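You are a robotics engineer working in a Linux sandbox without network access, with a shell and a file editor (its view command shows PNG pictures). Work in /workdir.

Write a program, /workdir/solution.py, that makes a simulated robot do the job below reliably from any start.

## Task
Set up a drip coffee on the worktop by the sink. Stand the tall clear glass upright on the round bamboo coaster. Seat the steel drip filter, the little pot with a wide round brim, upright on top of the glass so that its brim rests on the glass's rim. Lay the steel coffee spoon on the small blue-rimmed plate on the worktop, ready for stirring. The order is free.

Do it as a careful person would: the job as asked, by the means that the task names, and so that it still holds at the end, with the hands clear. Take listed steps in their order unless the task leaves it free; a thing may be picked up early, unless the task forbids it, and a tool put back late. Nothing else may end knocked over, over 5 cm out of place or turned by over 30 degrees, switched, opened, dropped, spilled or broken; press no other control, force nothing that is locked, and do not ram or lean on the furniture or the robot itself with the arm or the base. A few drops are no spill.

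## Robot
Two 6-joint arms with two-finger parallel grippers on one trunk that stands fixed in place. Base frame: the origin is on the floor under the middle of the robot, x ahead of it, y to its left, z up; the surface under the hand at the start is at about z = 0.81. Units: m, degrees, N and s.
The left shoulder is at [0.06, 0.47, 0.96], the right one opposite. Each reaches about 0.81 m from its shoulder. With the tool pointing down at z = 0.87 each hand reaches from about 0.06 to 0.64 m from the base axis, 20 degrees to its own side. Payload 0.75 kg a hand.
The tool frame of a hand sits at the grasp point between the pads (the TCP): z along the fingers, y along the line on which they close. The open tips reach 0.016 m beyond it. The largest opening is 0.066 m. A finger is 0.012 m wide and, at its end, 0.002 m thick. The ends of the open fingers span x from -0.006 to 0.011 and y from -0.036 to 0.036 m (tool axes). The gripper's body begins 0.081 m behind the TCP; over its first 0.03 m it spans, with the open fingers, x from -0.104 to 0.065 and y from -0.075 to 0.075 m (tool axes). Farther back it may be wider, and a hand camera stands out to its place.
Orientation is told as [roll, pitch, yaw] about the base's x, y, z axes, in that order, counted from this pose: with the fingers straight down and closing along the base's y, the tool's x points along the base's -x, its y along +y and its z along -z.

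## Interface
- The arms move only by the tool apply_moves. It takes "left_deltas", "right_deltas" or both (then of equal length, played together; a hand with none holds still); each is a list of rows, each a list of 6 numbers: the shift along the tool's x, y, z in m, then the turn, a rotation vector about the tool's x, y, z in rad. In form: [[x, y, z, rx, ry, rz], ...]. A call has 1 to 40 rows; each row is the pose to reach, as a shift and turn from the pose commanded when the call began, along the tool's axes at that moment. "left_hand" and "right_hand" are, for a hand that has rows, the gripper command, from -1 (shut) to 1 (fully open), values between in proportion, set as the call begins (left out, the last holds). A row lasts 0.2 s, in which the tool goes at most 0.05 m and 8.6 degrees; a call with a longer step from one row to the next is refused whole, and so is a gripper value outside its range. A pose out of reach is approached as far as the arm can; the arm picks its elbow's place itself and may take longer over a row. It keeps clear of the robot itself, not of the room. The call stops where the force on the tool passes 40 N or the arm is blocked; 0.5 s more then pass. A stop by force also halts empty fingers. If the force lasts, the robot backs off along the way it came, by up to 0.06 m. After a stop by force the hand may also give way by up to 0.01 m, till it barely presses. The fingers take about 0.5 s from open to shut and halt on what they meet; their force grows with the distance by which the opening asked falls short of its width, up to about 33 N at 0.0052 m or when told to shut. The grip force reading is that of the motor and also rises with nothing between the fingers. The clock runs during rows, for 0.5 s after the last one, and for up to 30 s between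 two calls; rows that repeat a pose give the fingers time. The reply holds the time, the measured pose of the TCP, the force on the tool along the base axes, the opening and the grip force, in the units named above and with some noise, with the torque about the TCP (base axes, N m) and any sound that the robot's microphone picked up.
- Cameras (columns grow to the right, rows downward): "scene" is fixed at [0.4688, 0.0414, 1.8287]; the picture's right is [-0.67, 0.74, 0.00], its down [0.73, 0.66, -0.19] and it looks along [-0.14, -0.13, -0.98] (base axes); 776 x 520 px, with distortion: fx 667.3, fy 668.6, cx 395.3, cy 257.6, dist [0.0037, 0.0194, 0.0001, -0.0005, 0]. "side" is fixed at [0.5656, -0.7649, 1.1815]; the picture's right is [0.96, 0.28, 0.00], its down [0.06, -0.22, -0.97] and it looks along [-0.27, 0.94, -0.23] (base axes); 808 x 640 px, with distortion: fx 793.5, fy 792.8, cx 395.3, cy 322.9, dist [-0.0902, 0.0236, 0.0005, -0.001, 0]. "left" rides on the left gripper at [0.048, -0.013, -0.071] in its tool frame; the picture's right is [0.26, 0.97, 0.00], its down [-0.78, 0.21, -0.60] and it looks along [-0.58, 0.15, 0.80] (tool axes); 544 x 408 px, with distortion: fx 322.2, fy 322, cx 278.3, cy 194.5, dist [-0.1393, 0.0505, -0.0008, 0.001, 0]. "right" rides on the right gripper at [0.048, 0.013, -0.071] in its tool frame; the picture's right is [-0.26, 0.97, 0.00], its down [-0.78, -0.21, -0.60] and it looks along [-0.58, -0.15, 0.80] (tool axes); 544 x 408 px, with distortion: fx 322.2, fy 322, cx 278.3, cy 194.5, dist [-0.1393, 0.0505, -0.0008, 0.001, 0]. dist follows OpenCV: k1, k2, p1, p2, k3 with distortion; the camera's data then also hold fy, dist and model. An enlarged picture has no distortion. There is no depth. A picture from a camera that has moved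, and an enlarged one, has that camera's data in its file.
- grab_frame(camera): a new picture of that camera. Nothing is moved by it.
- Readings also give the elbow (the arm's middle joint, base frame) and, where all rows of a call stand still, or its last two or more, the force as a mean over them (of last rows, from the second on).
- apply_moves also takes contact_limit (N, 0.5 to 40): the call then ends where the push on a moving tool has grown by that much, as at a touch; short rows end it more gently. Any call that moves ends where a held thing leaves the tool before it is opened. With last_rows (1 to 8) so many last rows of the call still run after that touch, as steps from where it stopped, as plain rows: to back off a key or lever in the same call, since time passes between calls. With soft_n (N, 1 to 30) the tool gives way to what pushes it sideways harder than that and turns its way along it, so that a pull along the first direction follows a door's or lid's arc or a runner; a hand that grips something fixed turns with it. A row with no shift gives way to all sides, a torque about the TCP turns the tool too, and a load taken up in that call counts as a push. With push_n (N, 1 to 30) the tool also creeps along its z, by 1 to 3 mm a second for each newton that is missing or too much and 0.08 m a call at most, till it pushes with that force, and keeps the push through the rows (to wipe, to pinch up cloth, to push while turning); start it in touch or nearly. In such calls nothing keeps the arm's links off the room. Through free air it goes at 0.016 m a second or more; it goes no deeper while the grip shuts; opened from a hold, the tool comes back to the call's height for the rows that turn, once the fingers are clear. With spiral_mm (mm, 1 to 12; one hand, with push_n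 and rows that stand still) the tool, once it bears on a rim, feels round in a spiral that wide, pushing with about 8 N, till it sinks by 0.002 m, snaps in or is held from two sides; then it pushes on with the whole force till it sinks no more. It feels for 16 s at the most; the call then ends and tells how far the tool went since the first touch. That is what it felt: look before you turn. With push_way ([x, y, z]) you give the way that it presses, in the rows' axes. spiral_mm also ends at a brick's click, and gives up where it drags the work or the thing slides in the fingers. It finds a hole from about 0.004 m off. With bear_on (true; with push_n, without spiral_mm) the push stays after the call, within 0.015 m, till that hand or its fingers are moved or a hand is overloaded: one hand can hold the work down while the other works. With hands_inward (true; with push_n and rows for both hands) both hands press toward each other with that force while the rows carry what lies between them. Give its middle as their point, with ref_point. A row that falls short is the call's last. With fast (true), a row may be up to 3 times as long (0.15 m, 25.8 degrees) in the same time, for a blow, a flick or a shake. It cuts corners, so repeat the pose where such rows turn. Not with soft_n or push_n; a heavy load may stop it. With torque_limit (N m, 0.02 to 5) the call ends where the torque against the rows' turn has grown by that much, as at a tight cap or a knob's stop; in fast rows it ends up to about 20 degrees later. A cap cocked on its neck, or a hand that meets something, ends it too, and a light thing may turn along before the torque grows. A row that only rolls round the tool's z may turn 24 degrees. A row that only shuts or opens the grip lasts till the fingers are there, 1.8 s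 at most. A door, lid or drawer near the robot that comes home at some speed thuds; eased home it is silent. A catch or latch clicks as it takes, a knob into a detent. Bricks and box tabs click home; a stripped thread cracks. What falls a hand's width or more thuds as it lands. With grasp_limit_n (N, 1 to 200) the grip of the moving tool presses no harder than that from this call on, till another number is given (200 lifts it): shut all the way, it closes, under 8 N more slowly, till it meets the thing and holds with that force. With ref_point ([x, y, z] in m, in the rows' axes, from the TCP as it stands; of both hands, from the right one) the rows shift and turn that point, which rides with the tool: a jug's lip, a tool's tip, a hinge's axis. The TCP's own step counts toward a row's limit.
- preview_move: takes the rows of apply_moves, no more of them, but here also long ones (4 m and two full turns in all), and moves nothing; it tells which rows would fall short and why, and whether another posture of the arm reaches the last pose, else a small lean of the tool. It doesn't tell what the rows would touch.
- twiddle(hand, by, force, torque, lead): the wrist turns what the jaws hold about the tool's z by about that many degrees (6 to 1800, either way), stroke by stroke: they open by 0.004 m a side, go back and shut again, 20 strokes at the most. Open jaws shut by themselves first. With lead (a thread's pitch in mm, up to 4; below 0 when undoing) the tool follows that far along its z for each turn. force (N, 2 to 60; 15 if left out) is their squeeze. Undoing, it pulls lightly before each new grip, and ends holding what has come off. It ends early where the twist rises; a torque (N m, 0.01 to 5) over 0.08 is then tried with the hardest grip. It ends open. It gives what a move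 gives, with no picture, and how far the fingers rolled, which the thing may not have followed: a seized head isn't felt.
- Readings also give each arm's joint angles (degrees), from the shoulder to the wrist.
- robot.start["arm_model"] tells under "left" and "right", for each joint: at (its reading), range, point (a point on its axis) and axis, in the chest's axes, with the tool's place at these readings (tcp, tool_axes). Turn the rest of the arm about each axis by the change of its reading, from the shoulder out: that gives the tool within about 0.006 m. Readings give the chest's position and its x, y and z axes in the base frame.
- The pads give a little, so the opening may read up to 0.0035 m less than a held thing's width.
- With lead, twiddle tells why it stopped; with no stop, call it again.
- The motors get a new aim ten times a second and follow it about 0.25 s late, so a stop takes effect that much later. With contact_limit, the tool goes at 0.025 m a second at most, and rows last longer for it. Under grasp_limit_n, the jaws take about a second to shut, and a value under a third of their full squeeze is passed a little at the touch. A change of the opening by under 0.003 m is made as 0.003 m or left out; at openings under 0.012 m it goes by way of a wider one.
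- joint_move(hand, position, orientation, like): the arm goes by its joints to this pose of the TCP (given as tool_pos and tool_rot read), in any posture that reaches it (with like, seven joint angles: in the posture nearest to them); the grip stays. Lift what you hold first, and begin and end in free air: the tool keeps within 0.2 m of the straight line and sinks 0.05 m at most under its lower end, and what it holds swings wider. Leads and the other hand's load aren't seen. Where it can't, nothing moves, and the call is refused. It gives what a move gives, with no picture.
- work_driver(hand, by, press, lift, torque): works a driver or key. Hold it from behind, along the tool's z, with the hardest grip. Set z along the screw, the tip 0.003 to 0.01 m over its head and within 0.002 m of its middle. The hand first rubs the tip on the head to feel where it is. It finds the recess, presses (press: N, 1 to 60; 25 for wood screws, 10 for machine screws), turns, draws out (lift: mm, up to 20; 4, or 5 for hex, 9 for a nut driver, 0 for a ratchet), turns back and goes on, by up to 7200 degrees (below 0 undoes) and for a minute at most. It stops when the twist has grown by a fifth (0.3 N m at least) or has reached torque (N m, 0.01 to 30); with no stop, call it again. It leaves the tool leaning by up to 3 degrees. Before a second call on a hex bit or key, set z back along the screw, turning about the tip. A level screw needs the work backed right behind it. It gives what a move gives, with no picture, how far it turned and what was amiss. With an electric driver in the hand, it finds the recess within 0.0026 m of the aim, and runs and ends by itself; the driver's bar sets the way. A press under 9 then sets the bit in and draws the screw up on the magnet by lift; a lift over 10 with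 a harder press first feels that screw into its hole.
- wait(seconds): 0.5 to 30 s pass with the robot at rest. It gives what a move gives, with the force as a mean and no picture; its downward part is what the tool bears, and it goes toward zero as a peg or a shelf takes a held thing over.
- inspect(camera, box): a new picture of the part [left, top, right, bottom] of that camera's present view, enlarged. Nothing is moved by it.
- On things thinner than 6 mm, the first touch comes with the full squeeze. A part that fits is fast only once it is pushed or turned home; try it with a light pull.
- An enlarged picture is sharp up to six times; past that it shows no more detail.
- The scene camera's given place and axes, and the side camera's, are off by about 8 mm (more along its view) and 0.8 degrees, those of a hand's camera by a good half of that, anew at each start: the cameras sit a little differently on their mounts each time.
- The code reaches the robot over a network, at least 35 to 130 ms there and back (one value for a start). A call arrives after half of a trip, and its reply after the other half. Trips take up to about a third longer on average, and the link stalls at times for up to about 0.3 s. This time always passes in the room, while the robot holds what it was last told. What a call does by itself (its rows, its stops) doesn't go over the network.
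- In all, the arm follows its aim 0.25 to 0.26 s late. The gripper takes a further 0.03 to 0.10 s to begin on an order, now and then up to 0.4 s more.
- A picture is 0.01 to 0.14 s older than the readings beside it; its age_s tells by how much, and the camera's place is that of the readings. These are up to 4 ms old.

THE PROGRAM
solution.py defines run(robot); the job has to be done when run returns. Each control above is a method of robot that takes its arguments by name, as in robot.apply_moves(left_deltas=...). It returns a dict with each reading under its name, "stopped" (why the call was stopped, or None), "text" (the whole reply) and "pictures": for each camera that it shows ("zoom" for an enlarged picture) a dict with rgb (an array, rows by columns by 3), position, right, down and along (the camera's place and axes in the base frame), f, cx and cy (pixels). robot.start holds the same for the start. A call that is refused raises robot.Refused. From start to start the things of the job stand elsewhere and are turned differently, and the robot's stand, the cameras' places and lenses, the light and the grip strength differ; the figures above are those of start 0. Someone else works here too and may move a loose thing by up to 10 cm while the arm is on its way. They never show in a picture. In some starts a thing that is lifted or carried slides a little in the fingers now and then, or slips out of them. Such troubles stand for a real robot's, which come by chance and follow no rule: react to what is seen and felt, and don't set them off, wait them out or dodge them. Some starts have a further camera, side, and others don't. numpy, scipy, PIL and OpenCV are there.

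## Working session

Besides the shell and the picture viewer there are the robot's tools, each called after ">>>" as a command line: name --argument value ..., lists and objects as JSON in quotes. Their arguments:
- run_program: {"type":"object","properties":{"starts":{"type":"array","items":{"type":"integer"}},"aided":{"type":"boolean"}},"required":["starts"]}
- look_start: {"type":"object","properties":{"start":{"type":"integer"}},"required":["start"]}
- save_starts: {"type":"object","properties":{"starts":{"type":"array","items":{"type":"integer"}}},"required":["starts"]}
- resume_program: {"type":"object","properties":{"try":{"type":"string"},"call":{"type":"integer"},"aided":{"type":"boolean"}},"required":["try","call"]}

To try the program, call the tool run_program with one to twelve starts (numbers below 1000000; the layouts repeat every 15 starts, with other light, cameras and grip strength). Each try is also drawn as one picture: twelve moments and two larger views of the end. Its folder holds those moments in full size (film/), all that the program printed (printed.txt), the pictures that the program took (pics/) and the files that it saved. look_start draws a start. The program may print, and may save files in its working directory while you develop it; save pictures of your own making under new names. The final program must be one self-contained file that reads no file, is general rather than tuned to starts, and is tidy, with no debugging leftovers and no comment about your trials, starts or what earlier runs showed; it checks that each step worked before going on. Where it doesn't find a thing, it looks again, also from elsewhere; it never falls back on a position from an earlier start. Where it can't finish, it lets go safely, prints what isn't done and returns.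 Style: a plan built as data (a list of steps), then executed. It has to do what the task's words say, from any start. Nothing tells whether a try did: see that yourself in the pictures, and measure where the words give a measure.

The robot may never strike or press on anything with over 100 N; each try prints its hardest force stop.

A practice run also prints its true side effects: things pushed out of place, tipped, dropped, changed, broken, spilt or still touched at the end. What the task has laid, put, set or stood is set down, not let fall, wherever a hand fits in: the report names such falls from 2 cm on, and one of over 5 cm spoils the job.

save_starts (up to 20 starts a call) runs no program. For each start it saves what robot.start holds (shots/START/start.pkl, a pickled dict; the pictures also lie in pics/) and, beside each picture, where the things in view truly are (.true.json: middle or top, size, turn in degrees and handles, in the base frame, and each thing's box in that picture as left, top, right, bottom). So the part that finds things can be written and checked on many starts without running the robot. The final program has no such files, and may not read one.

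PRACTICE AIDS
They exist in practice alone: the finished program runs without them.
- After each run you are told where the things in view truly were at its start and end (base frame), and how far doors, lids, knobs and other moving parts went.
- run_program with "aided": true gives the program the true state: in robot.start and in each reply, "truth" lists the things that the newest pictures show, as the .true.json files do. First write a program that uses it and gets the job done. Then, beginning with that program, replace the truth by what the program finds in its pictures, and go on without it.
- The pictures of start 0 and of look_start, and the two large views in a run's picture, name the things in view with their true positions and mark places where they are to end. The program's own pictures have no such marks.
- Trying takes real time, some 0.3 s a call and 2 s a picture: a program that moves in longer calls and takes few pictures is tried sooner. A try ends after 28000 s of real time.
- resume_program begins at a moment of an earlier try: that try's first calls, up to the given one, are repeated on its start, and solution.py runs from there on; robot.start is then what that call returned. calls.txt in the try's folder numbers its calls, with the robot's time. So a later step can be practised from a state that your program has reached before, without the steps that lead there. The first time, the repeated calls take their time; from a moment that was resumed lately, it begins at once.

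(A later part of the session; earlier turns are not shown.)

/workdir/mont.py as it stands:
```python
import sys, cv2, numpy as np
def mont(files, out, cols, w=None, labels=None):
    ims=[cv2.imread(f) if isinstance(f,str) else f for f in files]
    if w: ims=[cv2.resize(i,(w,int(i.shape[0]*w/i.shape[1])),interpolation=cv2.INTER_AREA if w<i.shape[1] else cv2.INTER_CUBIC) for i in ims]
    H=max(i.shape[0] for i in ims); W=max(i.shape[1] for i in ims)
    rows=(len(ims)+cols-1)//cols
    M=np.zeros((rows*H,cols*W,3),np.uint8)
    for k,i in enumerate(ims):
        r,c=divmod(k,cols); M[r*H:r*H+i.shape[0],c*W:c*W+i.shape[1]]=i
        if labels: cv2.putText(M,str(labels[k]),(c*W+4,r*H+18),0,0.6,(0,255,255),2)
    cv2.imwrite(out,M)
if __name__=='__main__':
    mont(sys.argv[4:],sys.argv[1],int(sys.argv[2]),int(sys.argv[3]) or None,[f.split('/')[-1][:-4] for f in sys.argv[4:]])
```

View /workdir/v/a.png

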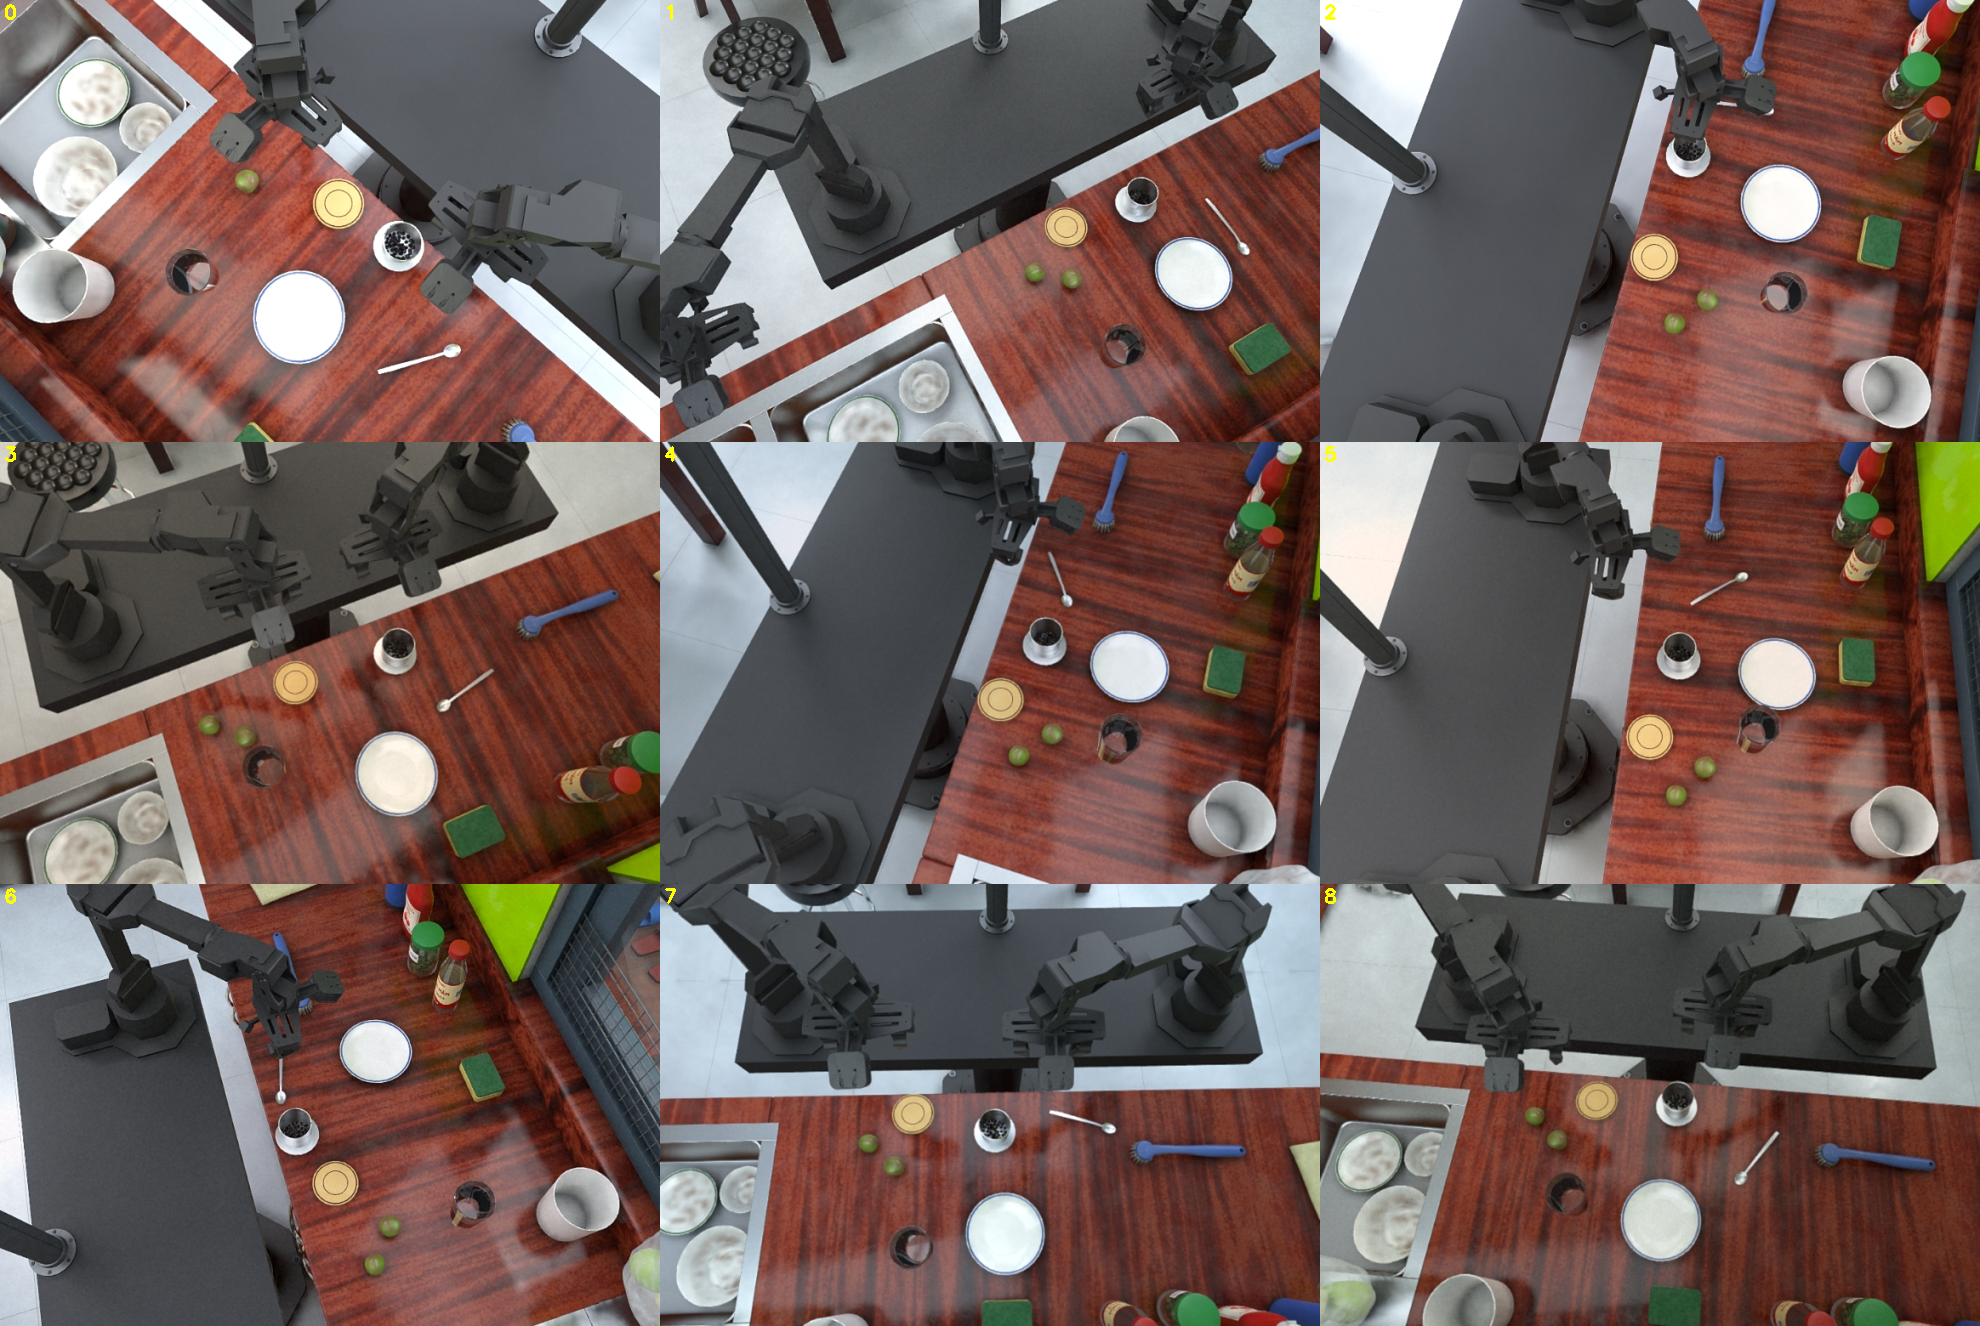

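View /workdir/v/b.png

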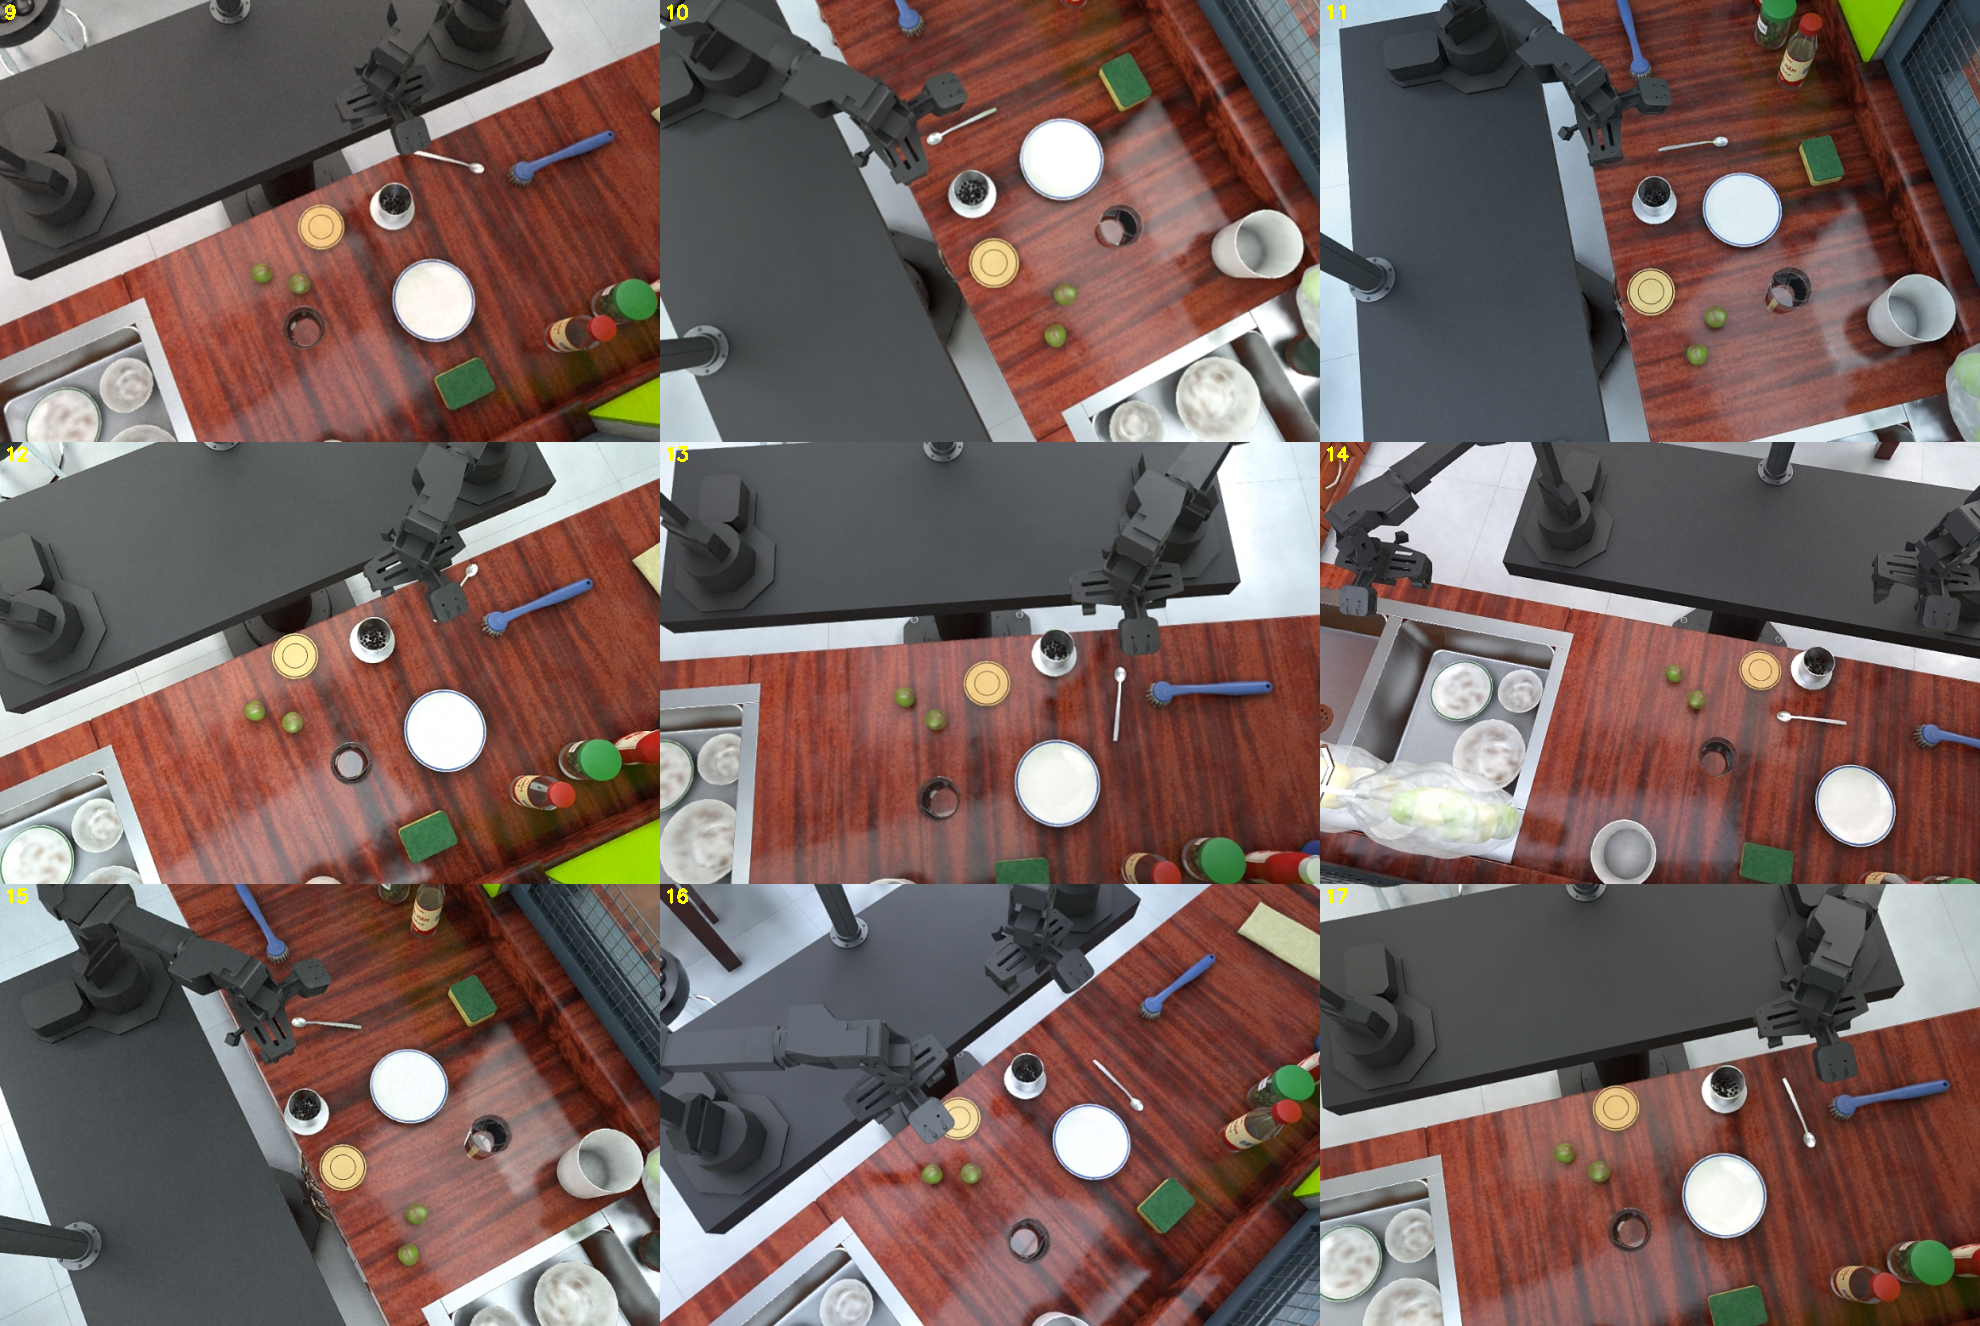

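```bash
cd /workdir; python3 -c "
import json,glob,cv2,numpy as np
from mont import mont
for nm,out in [('tall glass','g'),('drip coffee filter','f'),('coffee spoon','s')]:
    ims=[];lab=[]
    for i in range(20):
        for cam in ['side']:
            try: j=json.load(open(f'shots/{i}/pics/000_{cam}.true.json'))
            except: continue
            im=cv2.imread(f'shots/{i}/pics/000_{cam}.png')
            for t in j['things']:
                if t['name']==nm and 'box' in t:
                    l,tp,r,b=t['box']; c=((l+r)/2,(tp+b)/2); s=max(r-l,b-tp)*0.62
                    M=np.array([[200/s,0,200-c[0]*200/s],[0,200/s,200-c[1]*200/s]])
                    ims.append(cv2.warpAffine(im,M,(400,400),flags=cv2.INTER_CUBIC)); lab.append(i)
    mont(ims[:10],f'v/{out}.png',5,None,lab)
import pickle
for i in range(20):
    s=pickle.load(open(f'shots/{i}/start.pkl','rb'))
    print(i,s['left_tool_pos'],s['left_tool_rot'],s['right_tool_pos'],s['right_tool_rot'],[(k,p['rgb'].shape[:2],p['f']) for k,p in s['pictures'].items()], s['pictures'].get('side',{}).get('position'),s['chest position'])
"
```

```text
0 [0.2683, 0.1113, 1.0722] [0.7, 0.3, -0.1] [0.3028, -0.1837, 1.0732] [-0.4, 0.4, 0.1] [('scene', (520, 776), 667.3), ('right', (408, 544), 322.2), ('left', (408, 544), 322.2), ('side', (640, 808), 793.5)] [ 0.5656 -0.7649  1.1815] [-0.0, -0.0002, 0.96]
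1 [0.2669, 0.1136, 1.0729] [0.5, 0.3, 0.0] [0.3249, -0.7225, 1.102] [1.5, 1.5, -0.1] [('scene', (520, 776), 639.4), ('right', (408, 544), 322.2), ('left', (408, 544), 322.2), ('side', (640, 808), 733.2)] [-0.2717  0.4799  1.1818] [-0.0001, -0.0, 0.96]
2 [0.3119, 0.1682, 1.0733] [0.5, 0.4, -0.1] [0.3672, -0.6665, 1.064] [1.1, 1.6, -0.1] [('scene', (520, 776), 701.0), ('right', (408, 544), 322.2), ('left', (408, 544), 322.2), ('side', (640, 808), 658.7)] [0.4238 0.7937 1.175 ] [-0.0, 0.0, 0.96]
3 [0.2731, 0.0987, 1.0724] [0.6, 0.3, 0.0] [0.2672, -0.1123, 1.0991] [-0.6, 0.2, 0.0] [('scene', (520, 776), 550.0), ('right', (408, 544), 322.2), ('left', (408, 544), 322.2), ('side', (640, 808), 780.0)] [ 0.5864 -0.6867  1.312 ] [0.0001, 0.0001, 0.9598]
4 [0.2696, 0.1079, 1.0726] [0.6, 0.3, -0.1] [0.328, -0.7181, 1.0836] [1.5, 1.6, -0.1] [('scene', (520, 776), 701.0), ('right', (408, 544), 322.2), ('left', (408, 544), 322.2), ('side', (640, 808), 648.6)] [0.4546 0.7387 1.2616] [-0.0001, 0.0, 0.9599]
5 [0.272, 0.1007, 1.0729] [0.5, 0.3, -0.1] [0.3347, -0.7098, 1.0585] [1.3, 1.6, 0.0] [('scene', (520, 776), 701.0), ('right', (408, 544), 322.2), ('left', (408, 544), 322.2), ('side', (640, 808), 801.6)] [0.6523 1.0348 1.4431] [0.0001, 0.0001, 0.9601]
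6 [0.3065, 0.1777, 1.0728] [0.6, 0.4, -0.1] [0.3461, -0.6952, 1.0599] [1.3, 1.7, -0.1] [('scene', (520, 776), 701.0), ('right', (408, 544), 322.2), ('left', (408, 544), 322.2), ('side', (640, 808), 801.6)] [0.6535 1.0336 1.4678] [0.0001, 0.0, 0.9599]
7 [0.2806, 0.0742, 1.0944] [0.7, 0.4, -0.1] [0.2887, -0.2057, 1.1303] [-0.4, 0.4, 0.0] [('scene', (520, 776), 531.6), ('right', (408, 544), 322.2), ('left', (408, 544), 322.2), ('side', (640, 808), 683.9)] [ 0.4737 -0.7506  1.3066] [0.0001, 0.0, 0.9599]
8 [0.2804, 0.0738, 1.0723] [0.5, 0.4, -0.1] [0.352, -0.2261, 1.0728] [-0.4, 0.5, 0.1] [('scene', (520, 776), 527.0), ('right', (408, 544), 322.2), ('left', (408, 544), 322.2), ('side', (640, 808), 801.6)] [ 0.4088 -1.0967  1.3257] [0.0, -0.0002, 0.9599]
9 [0.2628, 0.1227, 1.0729] [0.6, 0.3, -0.1] [0.3495, -0.6917, 1.0582] [1.1, 1.6, -0.1] [('scene', (520, 776), 701.0), ('right', (408, 544), 322.2), ('left', (408, 544), 322.2), ('side', (640, 808), 663.6)] [0.1941 0.8074 1.1625] [-0.0001, -0.0002, 0.96]
10 [0.2706, 0.1047, 1.0734] [0.3, 0.2, 0.0] [0.3124, -0.7337, 1.0946] [1.4, 1.5, -0.1] [('scene', (520, 776), 701.0), ('right', (408, 544), 322.2), ('left', (408, 544), 322.2), ('side', (640, 808), 648.5)] [0.5485 0.5955 1.3024] [0.0001, 0.0, 0.9601]
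11 [0.2809, 0.0737, 1.0717] [0.8, 0.4, 0.0] [0.29, -0.7531, 1.06] [1.6, 1.4, 0.0] [('scene', (520, 776), 701.0), ('right', (408, 544), 322.2), ('left', (408, 544), 322.2), ('side', (640, 808), 686.7)] [0.1062 0.5911 1.2877] [-0.0, 0.0001, 0.96]
12 [0.3085, 0.1743, 1.0729] [0.5, 0.4, -0.1] [0.3689, -0.6643, 1.0608] [1.1, 1.8, -0.1] [('scene', (520, 776), 701.0), ('right', (408, 544), 322.2), ('left', (408, 544), 322.2), ('side', (640, 808), 801.6)] [0.5812 1.1277 1.4252] [0.0001, 0.0, 0.96]
13 [0.3235, 0.2656, 1.1105] [0.3, 0.3, -0.1] [0.3791, -0.6459, 1.0605] [1.0, 1.8, -0.1] [('scene', (520, 776), 669.1), ('right', (408, 544), 322.2), ('left', (408, 544), 322.2), ('side', (640, 808), 801.6)] [-0.6386  0.5508  1.5415] [-0.0, -0.0, 0.96]
14 [0.2792, 0.2188, 1.135] [0.4, 0.4, 0.0] [0.3705, -0.6613, 1.0577] [1.0, 1.9, 0.0] [('scene', (520, 776), 621.7), ('right', (408, 544), 322.2), ('left', (408, 544), 322.2), ('side', (640, 808), 801.6)] [0.6722 1.0386 1.5601] [0.0, 0.0, 0.9601]
15 [0.2705, 0.1056, 1.1005] [0.7, 0.3, -0.1] [0.3062, -0.7389, 1.0621] [1.5, 1.4, 0.0] [('scene', (520, 776), 701.0), ('right', (408, 544), 322.2), ('left', (408, 544), 322.2), ('side', (640, 808), 788.5)] [ 0.7651 -1.0231  1.406 ] [-0.0001, 0.0002, 0.9601]
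16 [0.2667, 0.1155, 1.0732] [0.5, 0.2, 0.0] [0.31, -0.1716, 1.0731] [-0.5, 0.4, 0.0] [('scene', (520, 776), 542.5), ('right', (408, 544), 322.2), ('left', (408, 544), 322.2), ('side', (640, 808), 801.6)] [ 0.5864 -1.0548  1.4249] [-0.0, 0.0, 0.96]
17 [0.3277, 0.2605, 1.1117] [0.4, 0.4, -0.1] [0.3671, -0.6665, 1.0636] [1.1, 1.6, -0.1] [('scene', (520, 776), 680.7), ('right', (408, 544), 322.2), ('left', (408, 544), 322.2), ('side', (640, 808), 801.6)] [-0.4767  0.3457  1.176 ] [-0.0002, -0.0, 0.96]
18 [0.2744, 0.0956, 1.0727] [0.4, 0.2, 0.0] [0.2633, -0.122, 1.0961] [-0.6, 0.2, 0.0] [('scene', (520, 776), 533.9), ('right', (408, 544), 322.2), ('left', (408, 544), 322.2), ('side', (640, 808), 774.4)] [ 0.593  -0.6993  1.2742] [0.0001, -0.0, 0.9601]
19 [0.2749, 0.093, 1.072] [0.6, 0.4, -0.1] [0.3143, -0.1629, 1.0728] [-0.5, 0.4, 0.1] [('scene', (520, 776), 673.2), ('right', (408, 544), 322.2), ('left', (408, 544), 322.2), ('side', (640, 808), 747.3)] [ 0.604  -0.6567  1.2669] [0.0002, -0.0, 0.9599]
```

View /workdir/v/g.png

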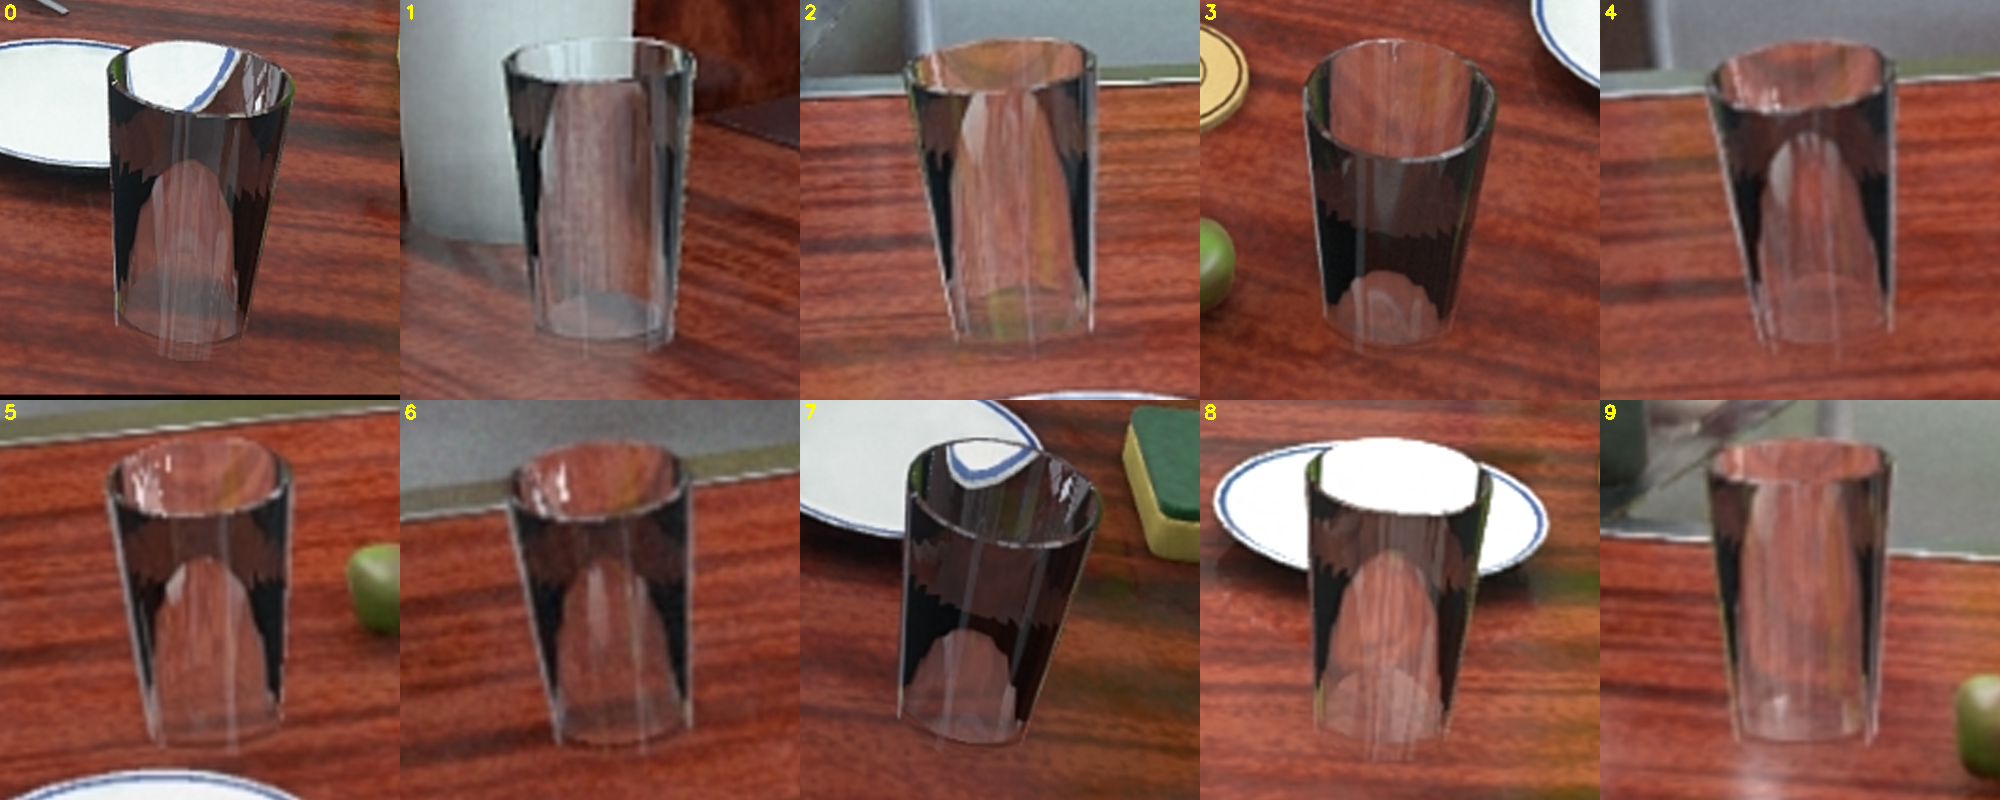

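View /workdir/v/f.png

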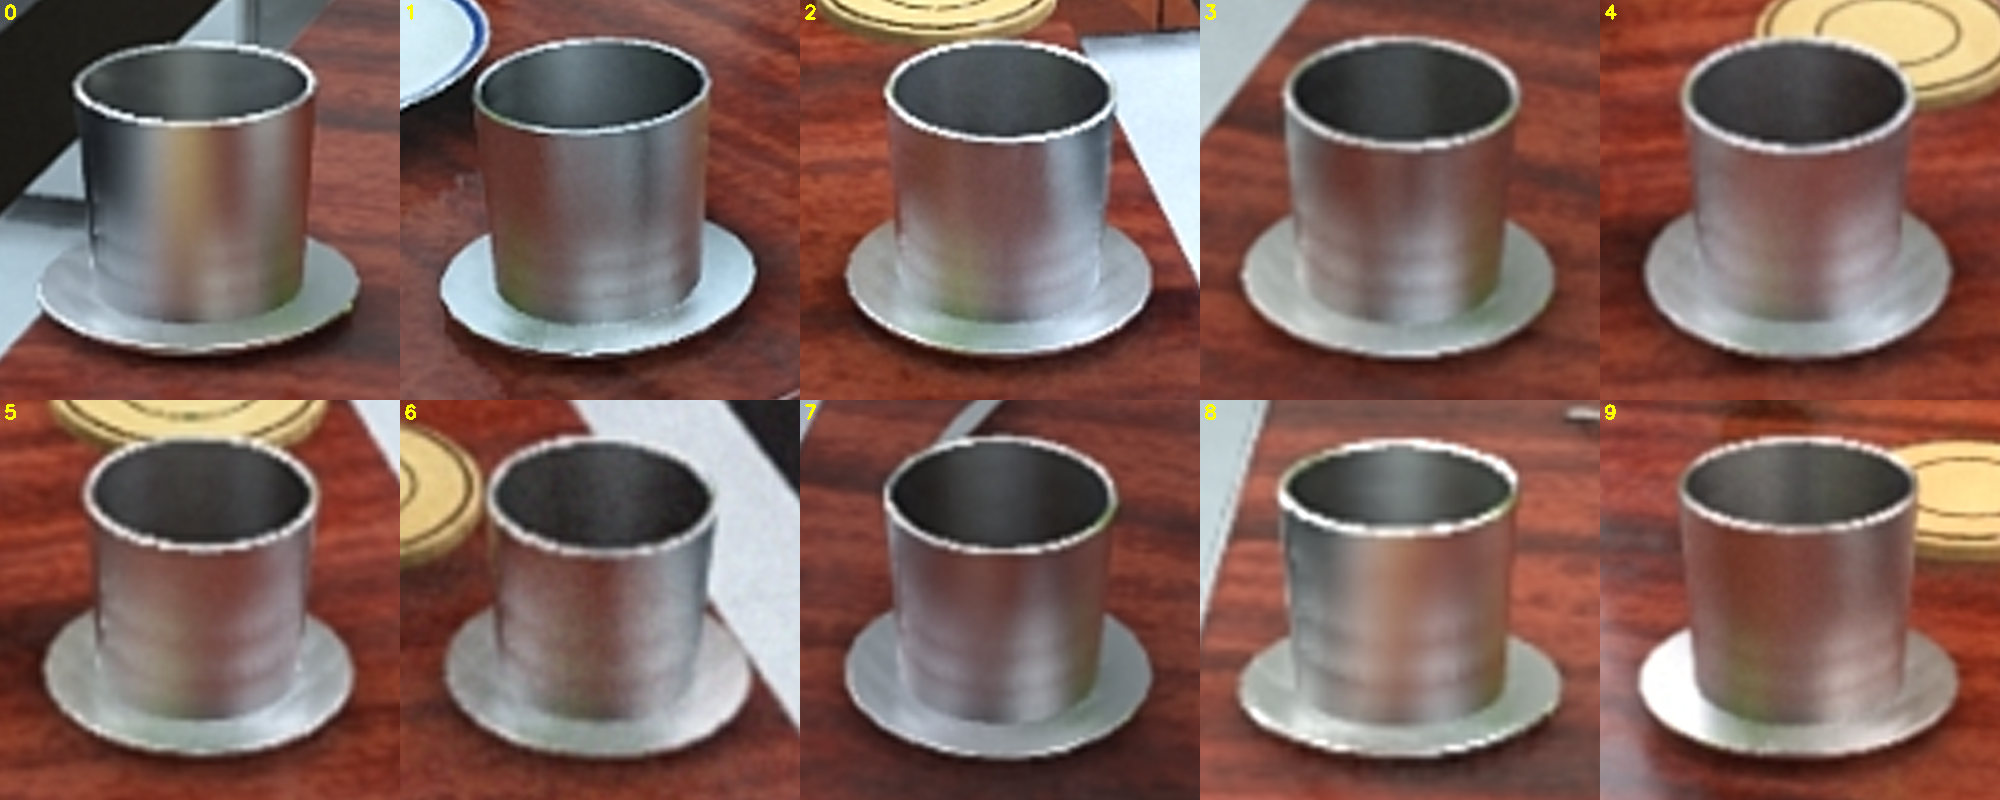

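View /workdir/v/s.png

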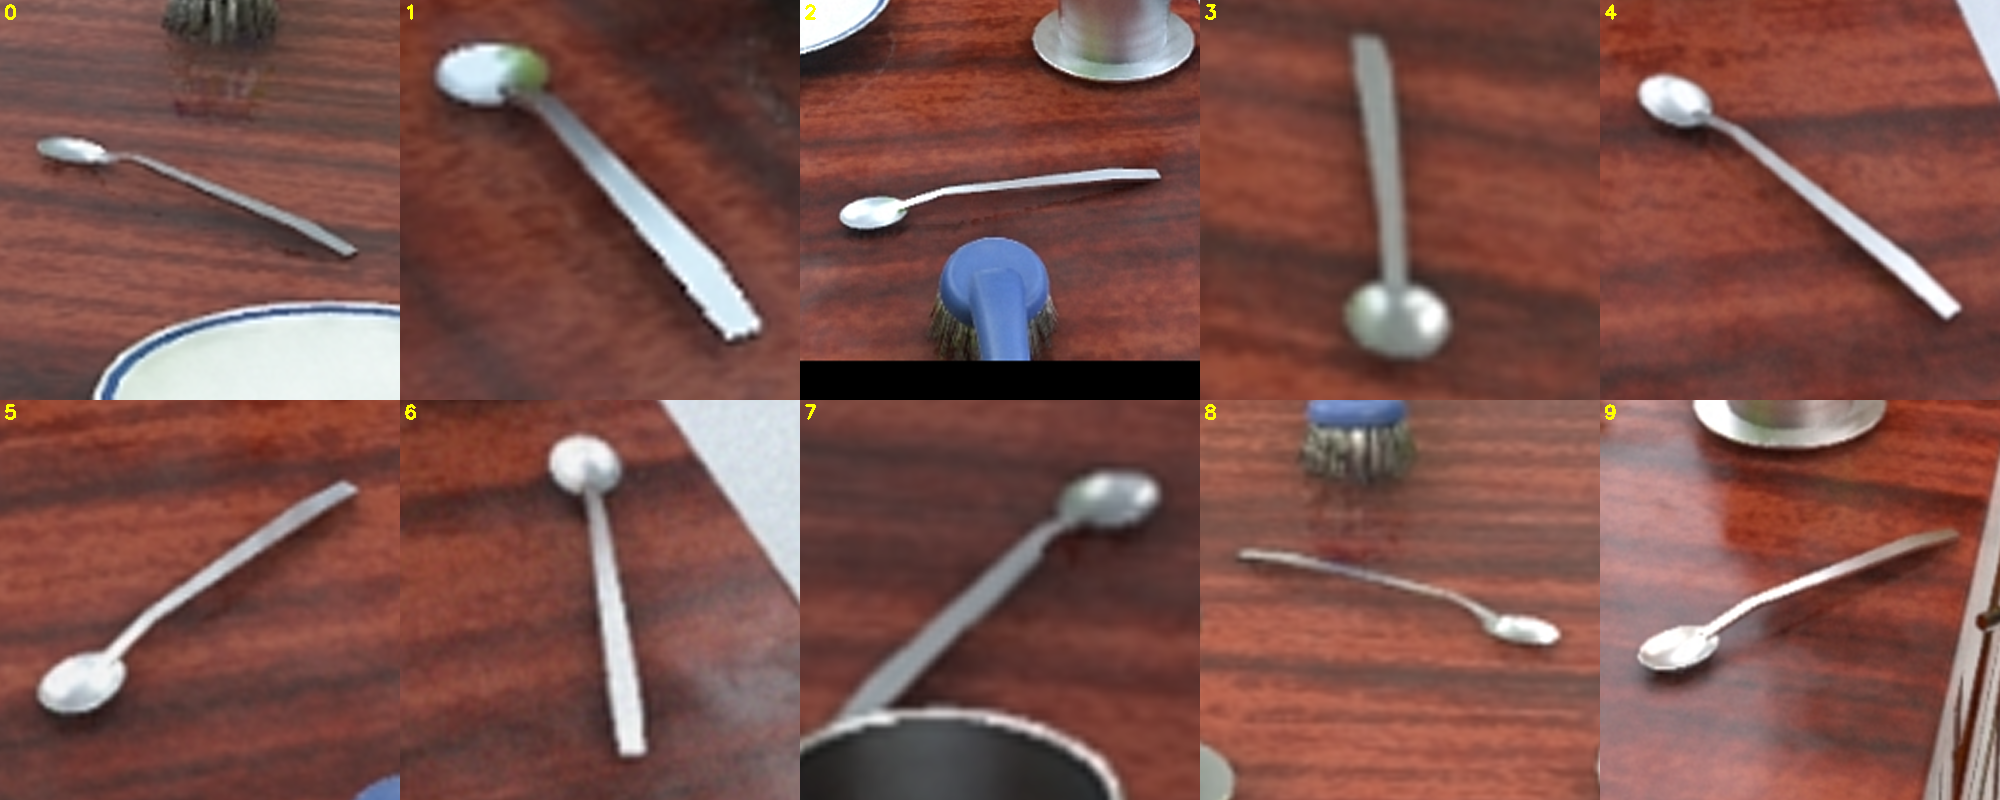

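```bash
cd /workdir; python3 - <<'EOF'
import json,glob,numpy as np
for i in range(15):
    d={}
    for f in glob.glob(f'shots/{i}/pics/*.true.json'):
        for t in json.load(open(f))['things']:
            if t['name'] in('tall glass','bamboo coaster','drip coffee filter','coffee spoon','small plate') and t['centre'][2]>0.8 and t['centre'][1]>-0.4: d[t['name'].split()[-1]]=t
    print(i,' '.join(f"{k}({t['centre'][0]:.2f},{t['centre'][1]:+.2f}) L{np.hypot(t['centre'][0]-.06,t['centre'][1]-.47):.2f} R{np.hypot(t['centre'][0]-.06,t['centre'][1]+.47):.2f} |" for k,t in sorted(d.items())), d['spoon']['yaw'])
EOF
cat > solution.py <<'EOF'
import numpy as np, pickle, time, cv2, os
from scipy.spatial.transform import Rotation as Rot
R0=np.diag([-1.,1,-1])
LOG=[]
def pose(r,h): return np.array(r[h+'_tool_pos']), Rot.from_euler('xyz',r[h+'_tool_rot'],degrees=True).as_matrix()@R0
class B:
    def __init__(s,robot): s.robot=robot; s.r=robot.start
    def call(s,name,**k):
        r=getattr(s.robot,name)(**k); LOG.append((name,k,r))
        if 'left_tool_pos' in r: s.r=r
        return r
    def go(s,h,p,R,**k):
        p0,Rc=pose(s.r,h); d=Rc.T@(np.array(p)-p0); w=Rot.from_matrix(Rc.T@R).as_rotvec()
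        n=int(max(1,np.ceil(np.linalg.norm(d)/0.035),np.ceil(np.degrees(np.linalg.norm(w))/7)))
        rows=[list(map(float,np.r_[d,w]*(i+1)/n)) for i in range(n)]
        r=s.call('apply_moves',**{h+'_deltas':rows},**k)
        p1,R1=pose(r,h); print('go',h,np.round(p,3),'err',np.round((p1-p)*1000,1),np.round(np.degrees(Rot.from_matrix(R1@R.T).as_rotvec()),1),r['stopped'],r[h+'_ft_force'],r['clock'],list(r.get('pictures',{})))
        return r
def ori(yaw,tilt): return Rot.from_euler('z',yaw,degrees=True).as_matrix()@Rot.from_euler('y',-tilt,degrees=True).as_matrix()@R0
def run(robot):
    b=B(robot); LOG.append(('start',{},robot.start))
    print([a for a in dir(robot) if not a.startswith('_')], os.getcwd())
    for t in robot.start['truth'] if isinstance(robot.start['truth'],list) else [robot.start['truth']]: print(t)
    r=b.call('inspect',camera='side',box=[300,380,420,490]); print(r['text']); print({k:v for k,v in r['pictures']['zoom'].items() if k!='rgb'},r['pictures']['zoom']['rgb'].shape, list(r))
    b.call('inspect',camera='scene',box=[170,270,290,370])
    b.call('inspect',camera='scene',box=[410,240,530,340])
    b.call('inspect',camera='scene',box=[150,170,560,450])
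    r=b.go('left',[0.3,0.35,1.08],ori(0,0)); print(r['text'])
    for p,y,t in [([0.40,-0.2,1.05],30,0),([0.45,-0.2,1.0],30,0),([0.45,-0.2,1.0],30,0),([0.5,-0.22,0.99],30,15),([0.55,-0.21,0.97],30,25),([0.4,-0.1,1.05],45,-15),([0.3,-0.1,1.0],55,0),([0.3,-0.1,0.92],55,0),([0.28,-0.15,0.97],55,25)]:
        b.go('right',p,ori(y,t)); r=b.call('grab_frame',camera='right')
    print(r['text'])
    r=b.call('inspect',camera='right',box=[0,0,544,408]); print({k:v for k,v in r['pictures']['zoom'].items() if k!='rgb'},r['pictures']['zoom']['rgb'].shape)
    r=b.call('preview_move',right_deltas=[[-0.5,0,0,0,0,0]]); print(r)
    pickle.dump(LOG,open('log.pkl','wb'))
EOF
```

```text
0 coaster(0.31,-0.09) L0.61 R0.45 | filter(0.29,+0.04) L0.49 R0.56 | glass(0.57,-0.18) L0.83 R0.59 | plate(0.51,-0.01) L0.65 R0.64 | spoon(0.42,+0.20) L0.45 R0.76 | 148.0
1 coaster(0.31,-0.09) L0.62 R0.45 | filter(0.34,+0.07) L0.48 R0.61 | glass(0.59,-0.16) L0.82 R0.62 | plate(0.53,+0.08) L0.61 R0.72 | spoon(0.48,+0.22) L0.49 R0.80 | -2.0
2 coaster(0.30,-0.04) L0.56 R0.49 | filter(0.31,+0.18) L0.38 R0.70 | glass(0.55,-0.06) L0.72 R0.64 | plate(0.52,+0.13) L0.57 R0.75 | spoon(0.39,+0.32) L0.36 R0.85 | 6.0
3 coaster(0.32,-0.11) L0.63 R0.45 | filter(0.34,+0.11) L0.45 R0.65 | glass(0.47,-0.22) L0.80 R0.49 | plate(0.57,+0.01) L0.69 R0.70 | spoon(0.47,+0.22) L0.48 R0.80 | -77.0
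4 coaster(0.30,-0.09) L0.61 R0.45 | filter(0.35,+0.06) L0.51 R0.60 | glass(0.54,-0.12) L0.77 R0.59 | plate(0.53,+0.06) L0.63 R0.71 | spoon(0.34,+0.23) L0.37 R0.75 | -58.0
5 coaster(0.36,-0.10) L0.65 R0.47 | filter(0.40,+0.07) L0.52 R0.64 | glass(0.56,-0.09) L0.75 R0.63 | plate(0.60,+0.06) L0.68 R0.76 | spoon(0.47,+0.25) L0.47 R0.83 | 37.0
6 coaster(0.35,-0.03) L0.57 R0.53 | filter(0.30,+0.10) L0.44 R0.62 | glass(0.57,-0.17) L0.82 R0.59 | plate(0.52,+0.23) L0.52 R0.84 | spoon(0.31,+0.25) L0.33 R0.76 | -106.0
7 coaster(0.30,-0.20) L0.71 R0.36 | filter(0.35,-0.02) L0.56 R0.54 | glass(0.59,-0.17) L0.83 R0.60 | plate(0.56,+0.00) L0.69 R0.69 | spoon(0.32,+0.18) L0.39 R0.70 | 72.0
8 coaster(0.32,-0.15) L0.68 R0.41 | filter(0.32,+0.03) L0.51 R0.56 | glass(0.55,-0.17) L0.80 R0.57 | plate(0.56,+0.01) L0.68 R0.70 | spoon(0.41,+0.21) L0.44 R0.76 | -36.0
9 coaster(0.33,-0.02) L0.56 R0.52 | filter(0.35,+0.13) L0.45 R0.67 | glass(0.51,-0.13) L0.75 R0.56 | plate(0.56,+0.12) L0.61 R0.77 | spoon(0.31,+0.28) L0.31 R0.79 | 50.0
10 coaster(0.33,-0.10) L0.63 R0.46 | filter(0.35,+0.04) L0.52 R0.59 | glass(0.55,-0.15) L0.79 R0.59 | plate(0.54,+0.02) L0.66 R0.68 | spoon(0.40,+0.17) L0.45 R0.72 | 180.0
11 coaster(0.31,-0.14) L0.66 R0.42 | filter(0.36,+0.04) L0.52 R0.59 | glass(0.55,-0.21) L0.84 R0.55 | plate(0.53,-0.02) L0.68 R0.65 | spoon(0.47,+0.15) L0.52 R0.74 | -5.0
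12 coaster(0.30,-0.04) L0.57 R0.49 | filter(0.33,+0.11) L0.45 R0.64 | glass(0.54,-0.03) L0.69 R0.65 | plate(0.55,+0.17) L0.58 R0.80 | spoon(0.31,+0.31) L0.29 R0.82 | 120.0
13 coaster(0.35,+0.06) L0.50 R0.61 | filter(0.30,+0.20) L0.36 R0.71 | glass(0.58,-0.04) L0.72 R0.68 | plate(0.56,+0.18) L0.57 R0.82 | spoon(0.41,+0.32) L0.38 R0.86 | 168.0
14 coaster(0.32,+0.04) L0.51 R0.57 | filter(0.30,+0.15) L0.40 R0.66 | glass(0.55,-0.03) L0.70 R0.66 | plate(0.57,+0.26) L0.55 R0.89 | spoon(0.41,+0.16) L0.47 R0.72 | -85.0
```

>>> run_program --starts '[0]' --aided true

```text
start 0: the program ran to its end; ended at 15 s after 25 calls; force stops 0; side effects: none; picture: runs/002_start0/film.png
truly, at the start (base frame, m): tall glass middle [0.57, -0.18, 0.868], turned 31.0 degrees; bamboo coaster middle [0.308, -0.092, 0.813], turned 112.0 degrees; drip coffee filter middle [0.293, 0.041, 0.843], turned -162.0 degrees; coffee spoon middle [0.419, 0.2, 0.815], turned 148.0 degrees; small plate middle [0.505, -0.006, 0.821], turned -4.0 degrees; muddy lime middle [0.391, -0.24, 0.829], turned -90.0 degrees; muddy lime middle [0.341, -0.3, 0.828], turned -90.0 degrees
truly, at the end (base frame, m): tall glass middle [0.57, -0.18, 0.868], turned 31.0 degrees; bamboo coaster middle [0.308, -0.092, 0.813], turned 112.0 degrees; drip coffee filter middle [0.293, 0.041, 0.843], turned -162.0 degrees; coffee spoon middle [0.419, 0.2, 0.815], turned 148.0 degrees; small plate middle [0.505, -0.006, 0.821], turned -4.0 degrees; muddy lime middle [0.391, -0.24, 0.829], turned -90.0 degrees; muddy lime middle [0.341, -0.3, 0.828], turned -90.0 degrees; dish brush middle [0.4, 0.5, 0.83], turned -90.0 degrees; top window-side drawer middle [0.435, -0.038, 0.608], slid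 to -0.0 (shut 0.0, open 0.36); opened fish sauce bottle cap middle [0.72, 0.31, 1.004], turned -90.0 degrees; mung bean jar lid middle [0.71, 0.43, 0.915], turned -90.0 degrees
truly, parts that move: top window-side drawer slides from 0 (shut) to 360 (open) mm: -0 at the start, -0 to -0 on the way, -0 at the end
.6, 18.2, 3.5] 12.3 []
go right [ 0.3  -0.1   0.92] err [-1.5  2.2 14.7] [ 1.4 -1.   0.1] None [1.9, 5.3, 5.8] 13.3 []
go right [ 0.28 -0.15  0.97] err [ 2.2  0.3 -9.8] [-1.4  0.8 -0. ] None [7.4, 13.8, 1.0] 14.9 []
taken
{'position': array([ 0.2298, -0.202 ,  1.0053]), 'right': array([-0.6561,  0.7478,  0.1011]), 'down': array([0.4396, 0.2698, 0.8567]), 'along': array([ 0.6134,  0.6066, -0.5057]), 'f': 290.9, 'cx': 279.2, 'cy': 194.6, 'age_s': 0.023} (410, 544, 3)
{'stopped': None, 'text': 'right hand would fall short: row 1 (row 1: the arm is stretched; short by 0.252 m and 0.0 degrees; no clear posture reaches the last pose from here)', 'right hand would fall short': 'row 1 (row 1: the arm is stretched; short by 0.252 m and 0.0 degrees; no clear posture reaches the last pose from here)', 'truth': [{'name': 'tall glass', 'centre': [0.57, -0.18, 0.868], 'size': [0.074, 0.075, 0.115], 'yaw': 31.0, 'tilt': 0, 'foot_top_z': [0.81, 0.925]}, {'name': 'bamboo coaster', 'centre': [0.308, -0.092, 0.813], 'size': [0.094, 0.094, 0.006], 'yaw': 112.0, 'tilt': 0, 'foot_top_z': [0.81, 0.816]}, {'name': 'drip coffee filter', 'centre': [0.293, 0.041, 0.843], 'size': [0.092, 0.092, 0.066], 'yaw': -162.0, 'tilt': 0, 'foot_top_z': [0.81, 0.876]}, {'name': 'coffee spoon', 'centre': [0.419, 0.2, 0.815], 'size': [0.15, 0.022, 0.01], 'yaw': 148.0, 'tilt': 0, 'foot_top_z': [0.81, 0.82]}, {'name': 'small plate', 'centre': [0.505, -0.006, 0.821], 'size': [0.16, 0.152, 0.023], 'yaw': -4.0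, 'tilt': 0, 'foot_top_z': [0.81, 0.833]}, {'name': 'muddy lime', 'centre': [0.391, -0.24, 0.829], 'size': [0.041, 0.041, 0.037], 'yaw': -90.0, 'tilt': 0, 'foot_top_z': [0.81, 0.847]}, {'name': 'muddy lime', 'centre': [0.341, -0.3, 0.828], 'size': [0.039, 0.039, 0.035], 'yaw': -90.0, 'tilt': 0, 'foot_top_z': [0.81, 0.845]}, {'name': 'dish brush', 'centre': [0.4, 0.5, 0.83], 'size': [0.25, 0.05, 0.039], 'yaw': -90.0, 'tilt': 0, 'foot_top_z': [0.81, 0.849], 'handles': [[0.399, 0.565, 0.823]]}, {'name': 'top window-side drawer', 'centre': [0.435, -0.038, 0.608], 'handles': [[0.242, -0.038, 0.639]], 'moves': 'slides', 'axis': [-1.0, 0.0, 0.0], 'now': -0.0, 'shut_open': [0.0, 0.36]}, {'name': 'opened fish sauce bottle cap', 'centre': [0.72, 0.31, 1.004], 'size': [0.041, 0.041, 0.017], 'yaw': -90.0, 'tilt': 0, 'foot_top_z': [0.996, 1.013]}, {'name': 'mung bean jar lid', 'centre': [0.71, 0.43, 0.915], 'size': [0.073, 0.073, 0.015], 'yaw': -90.0, 'tilt': 0, 'foot_top_z': [0.908, 0.923]}], 'pictures': {}}
```

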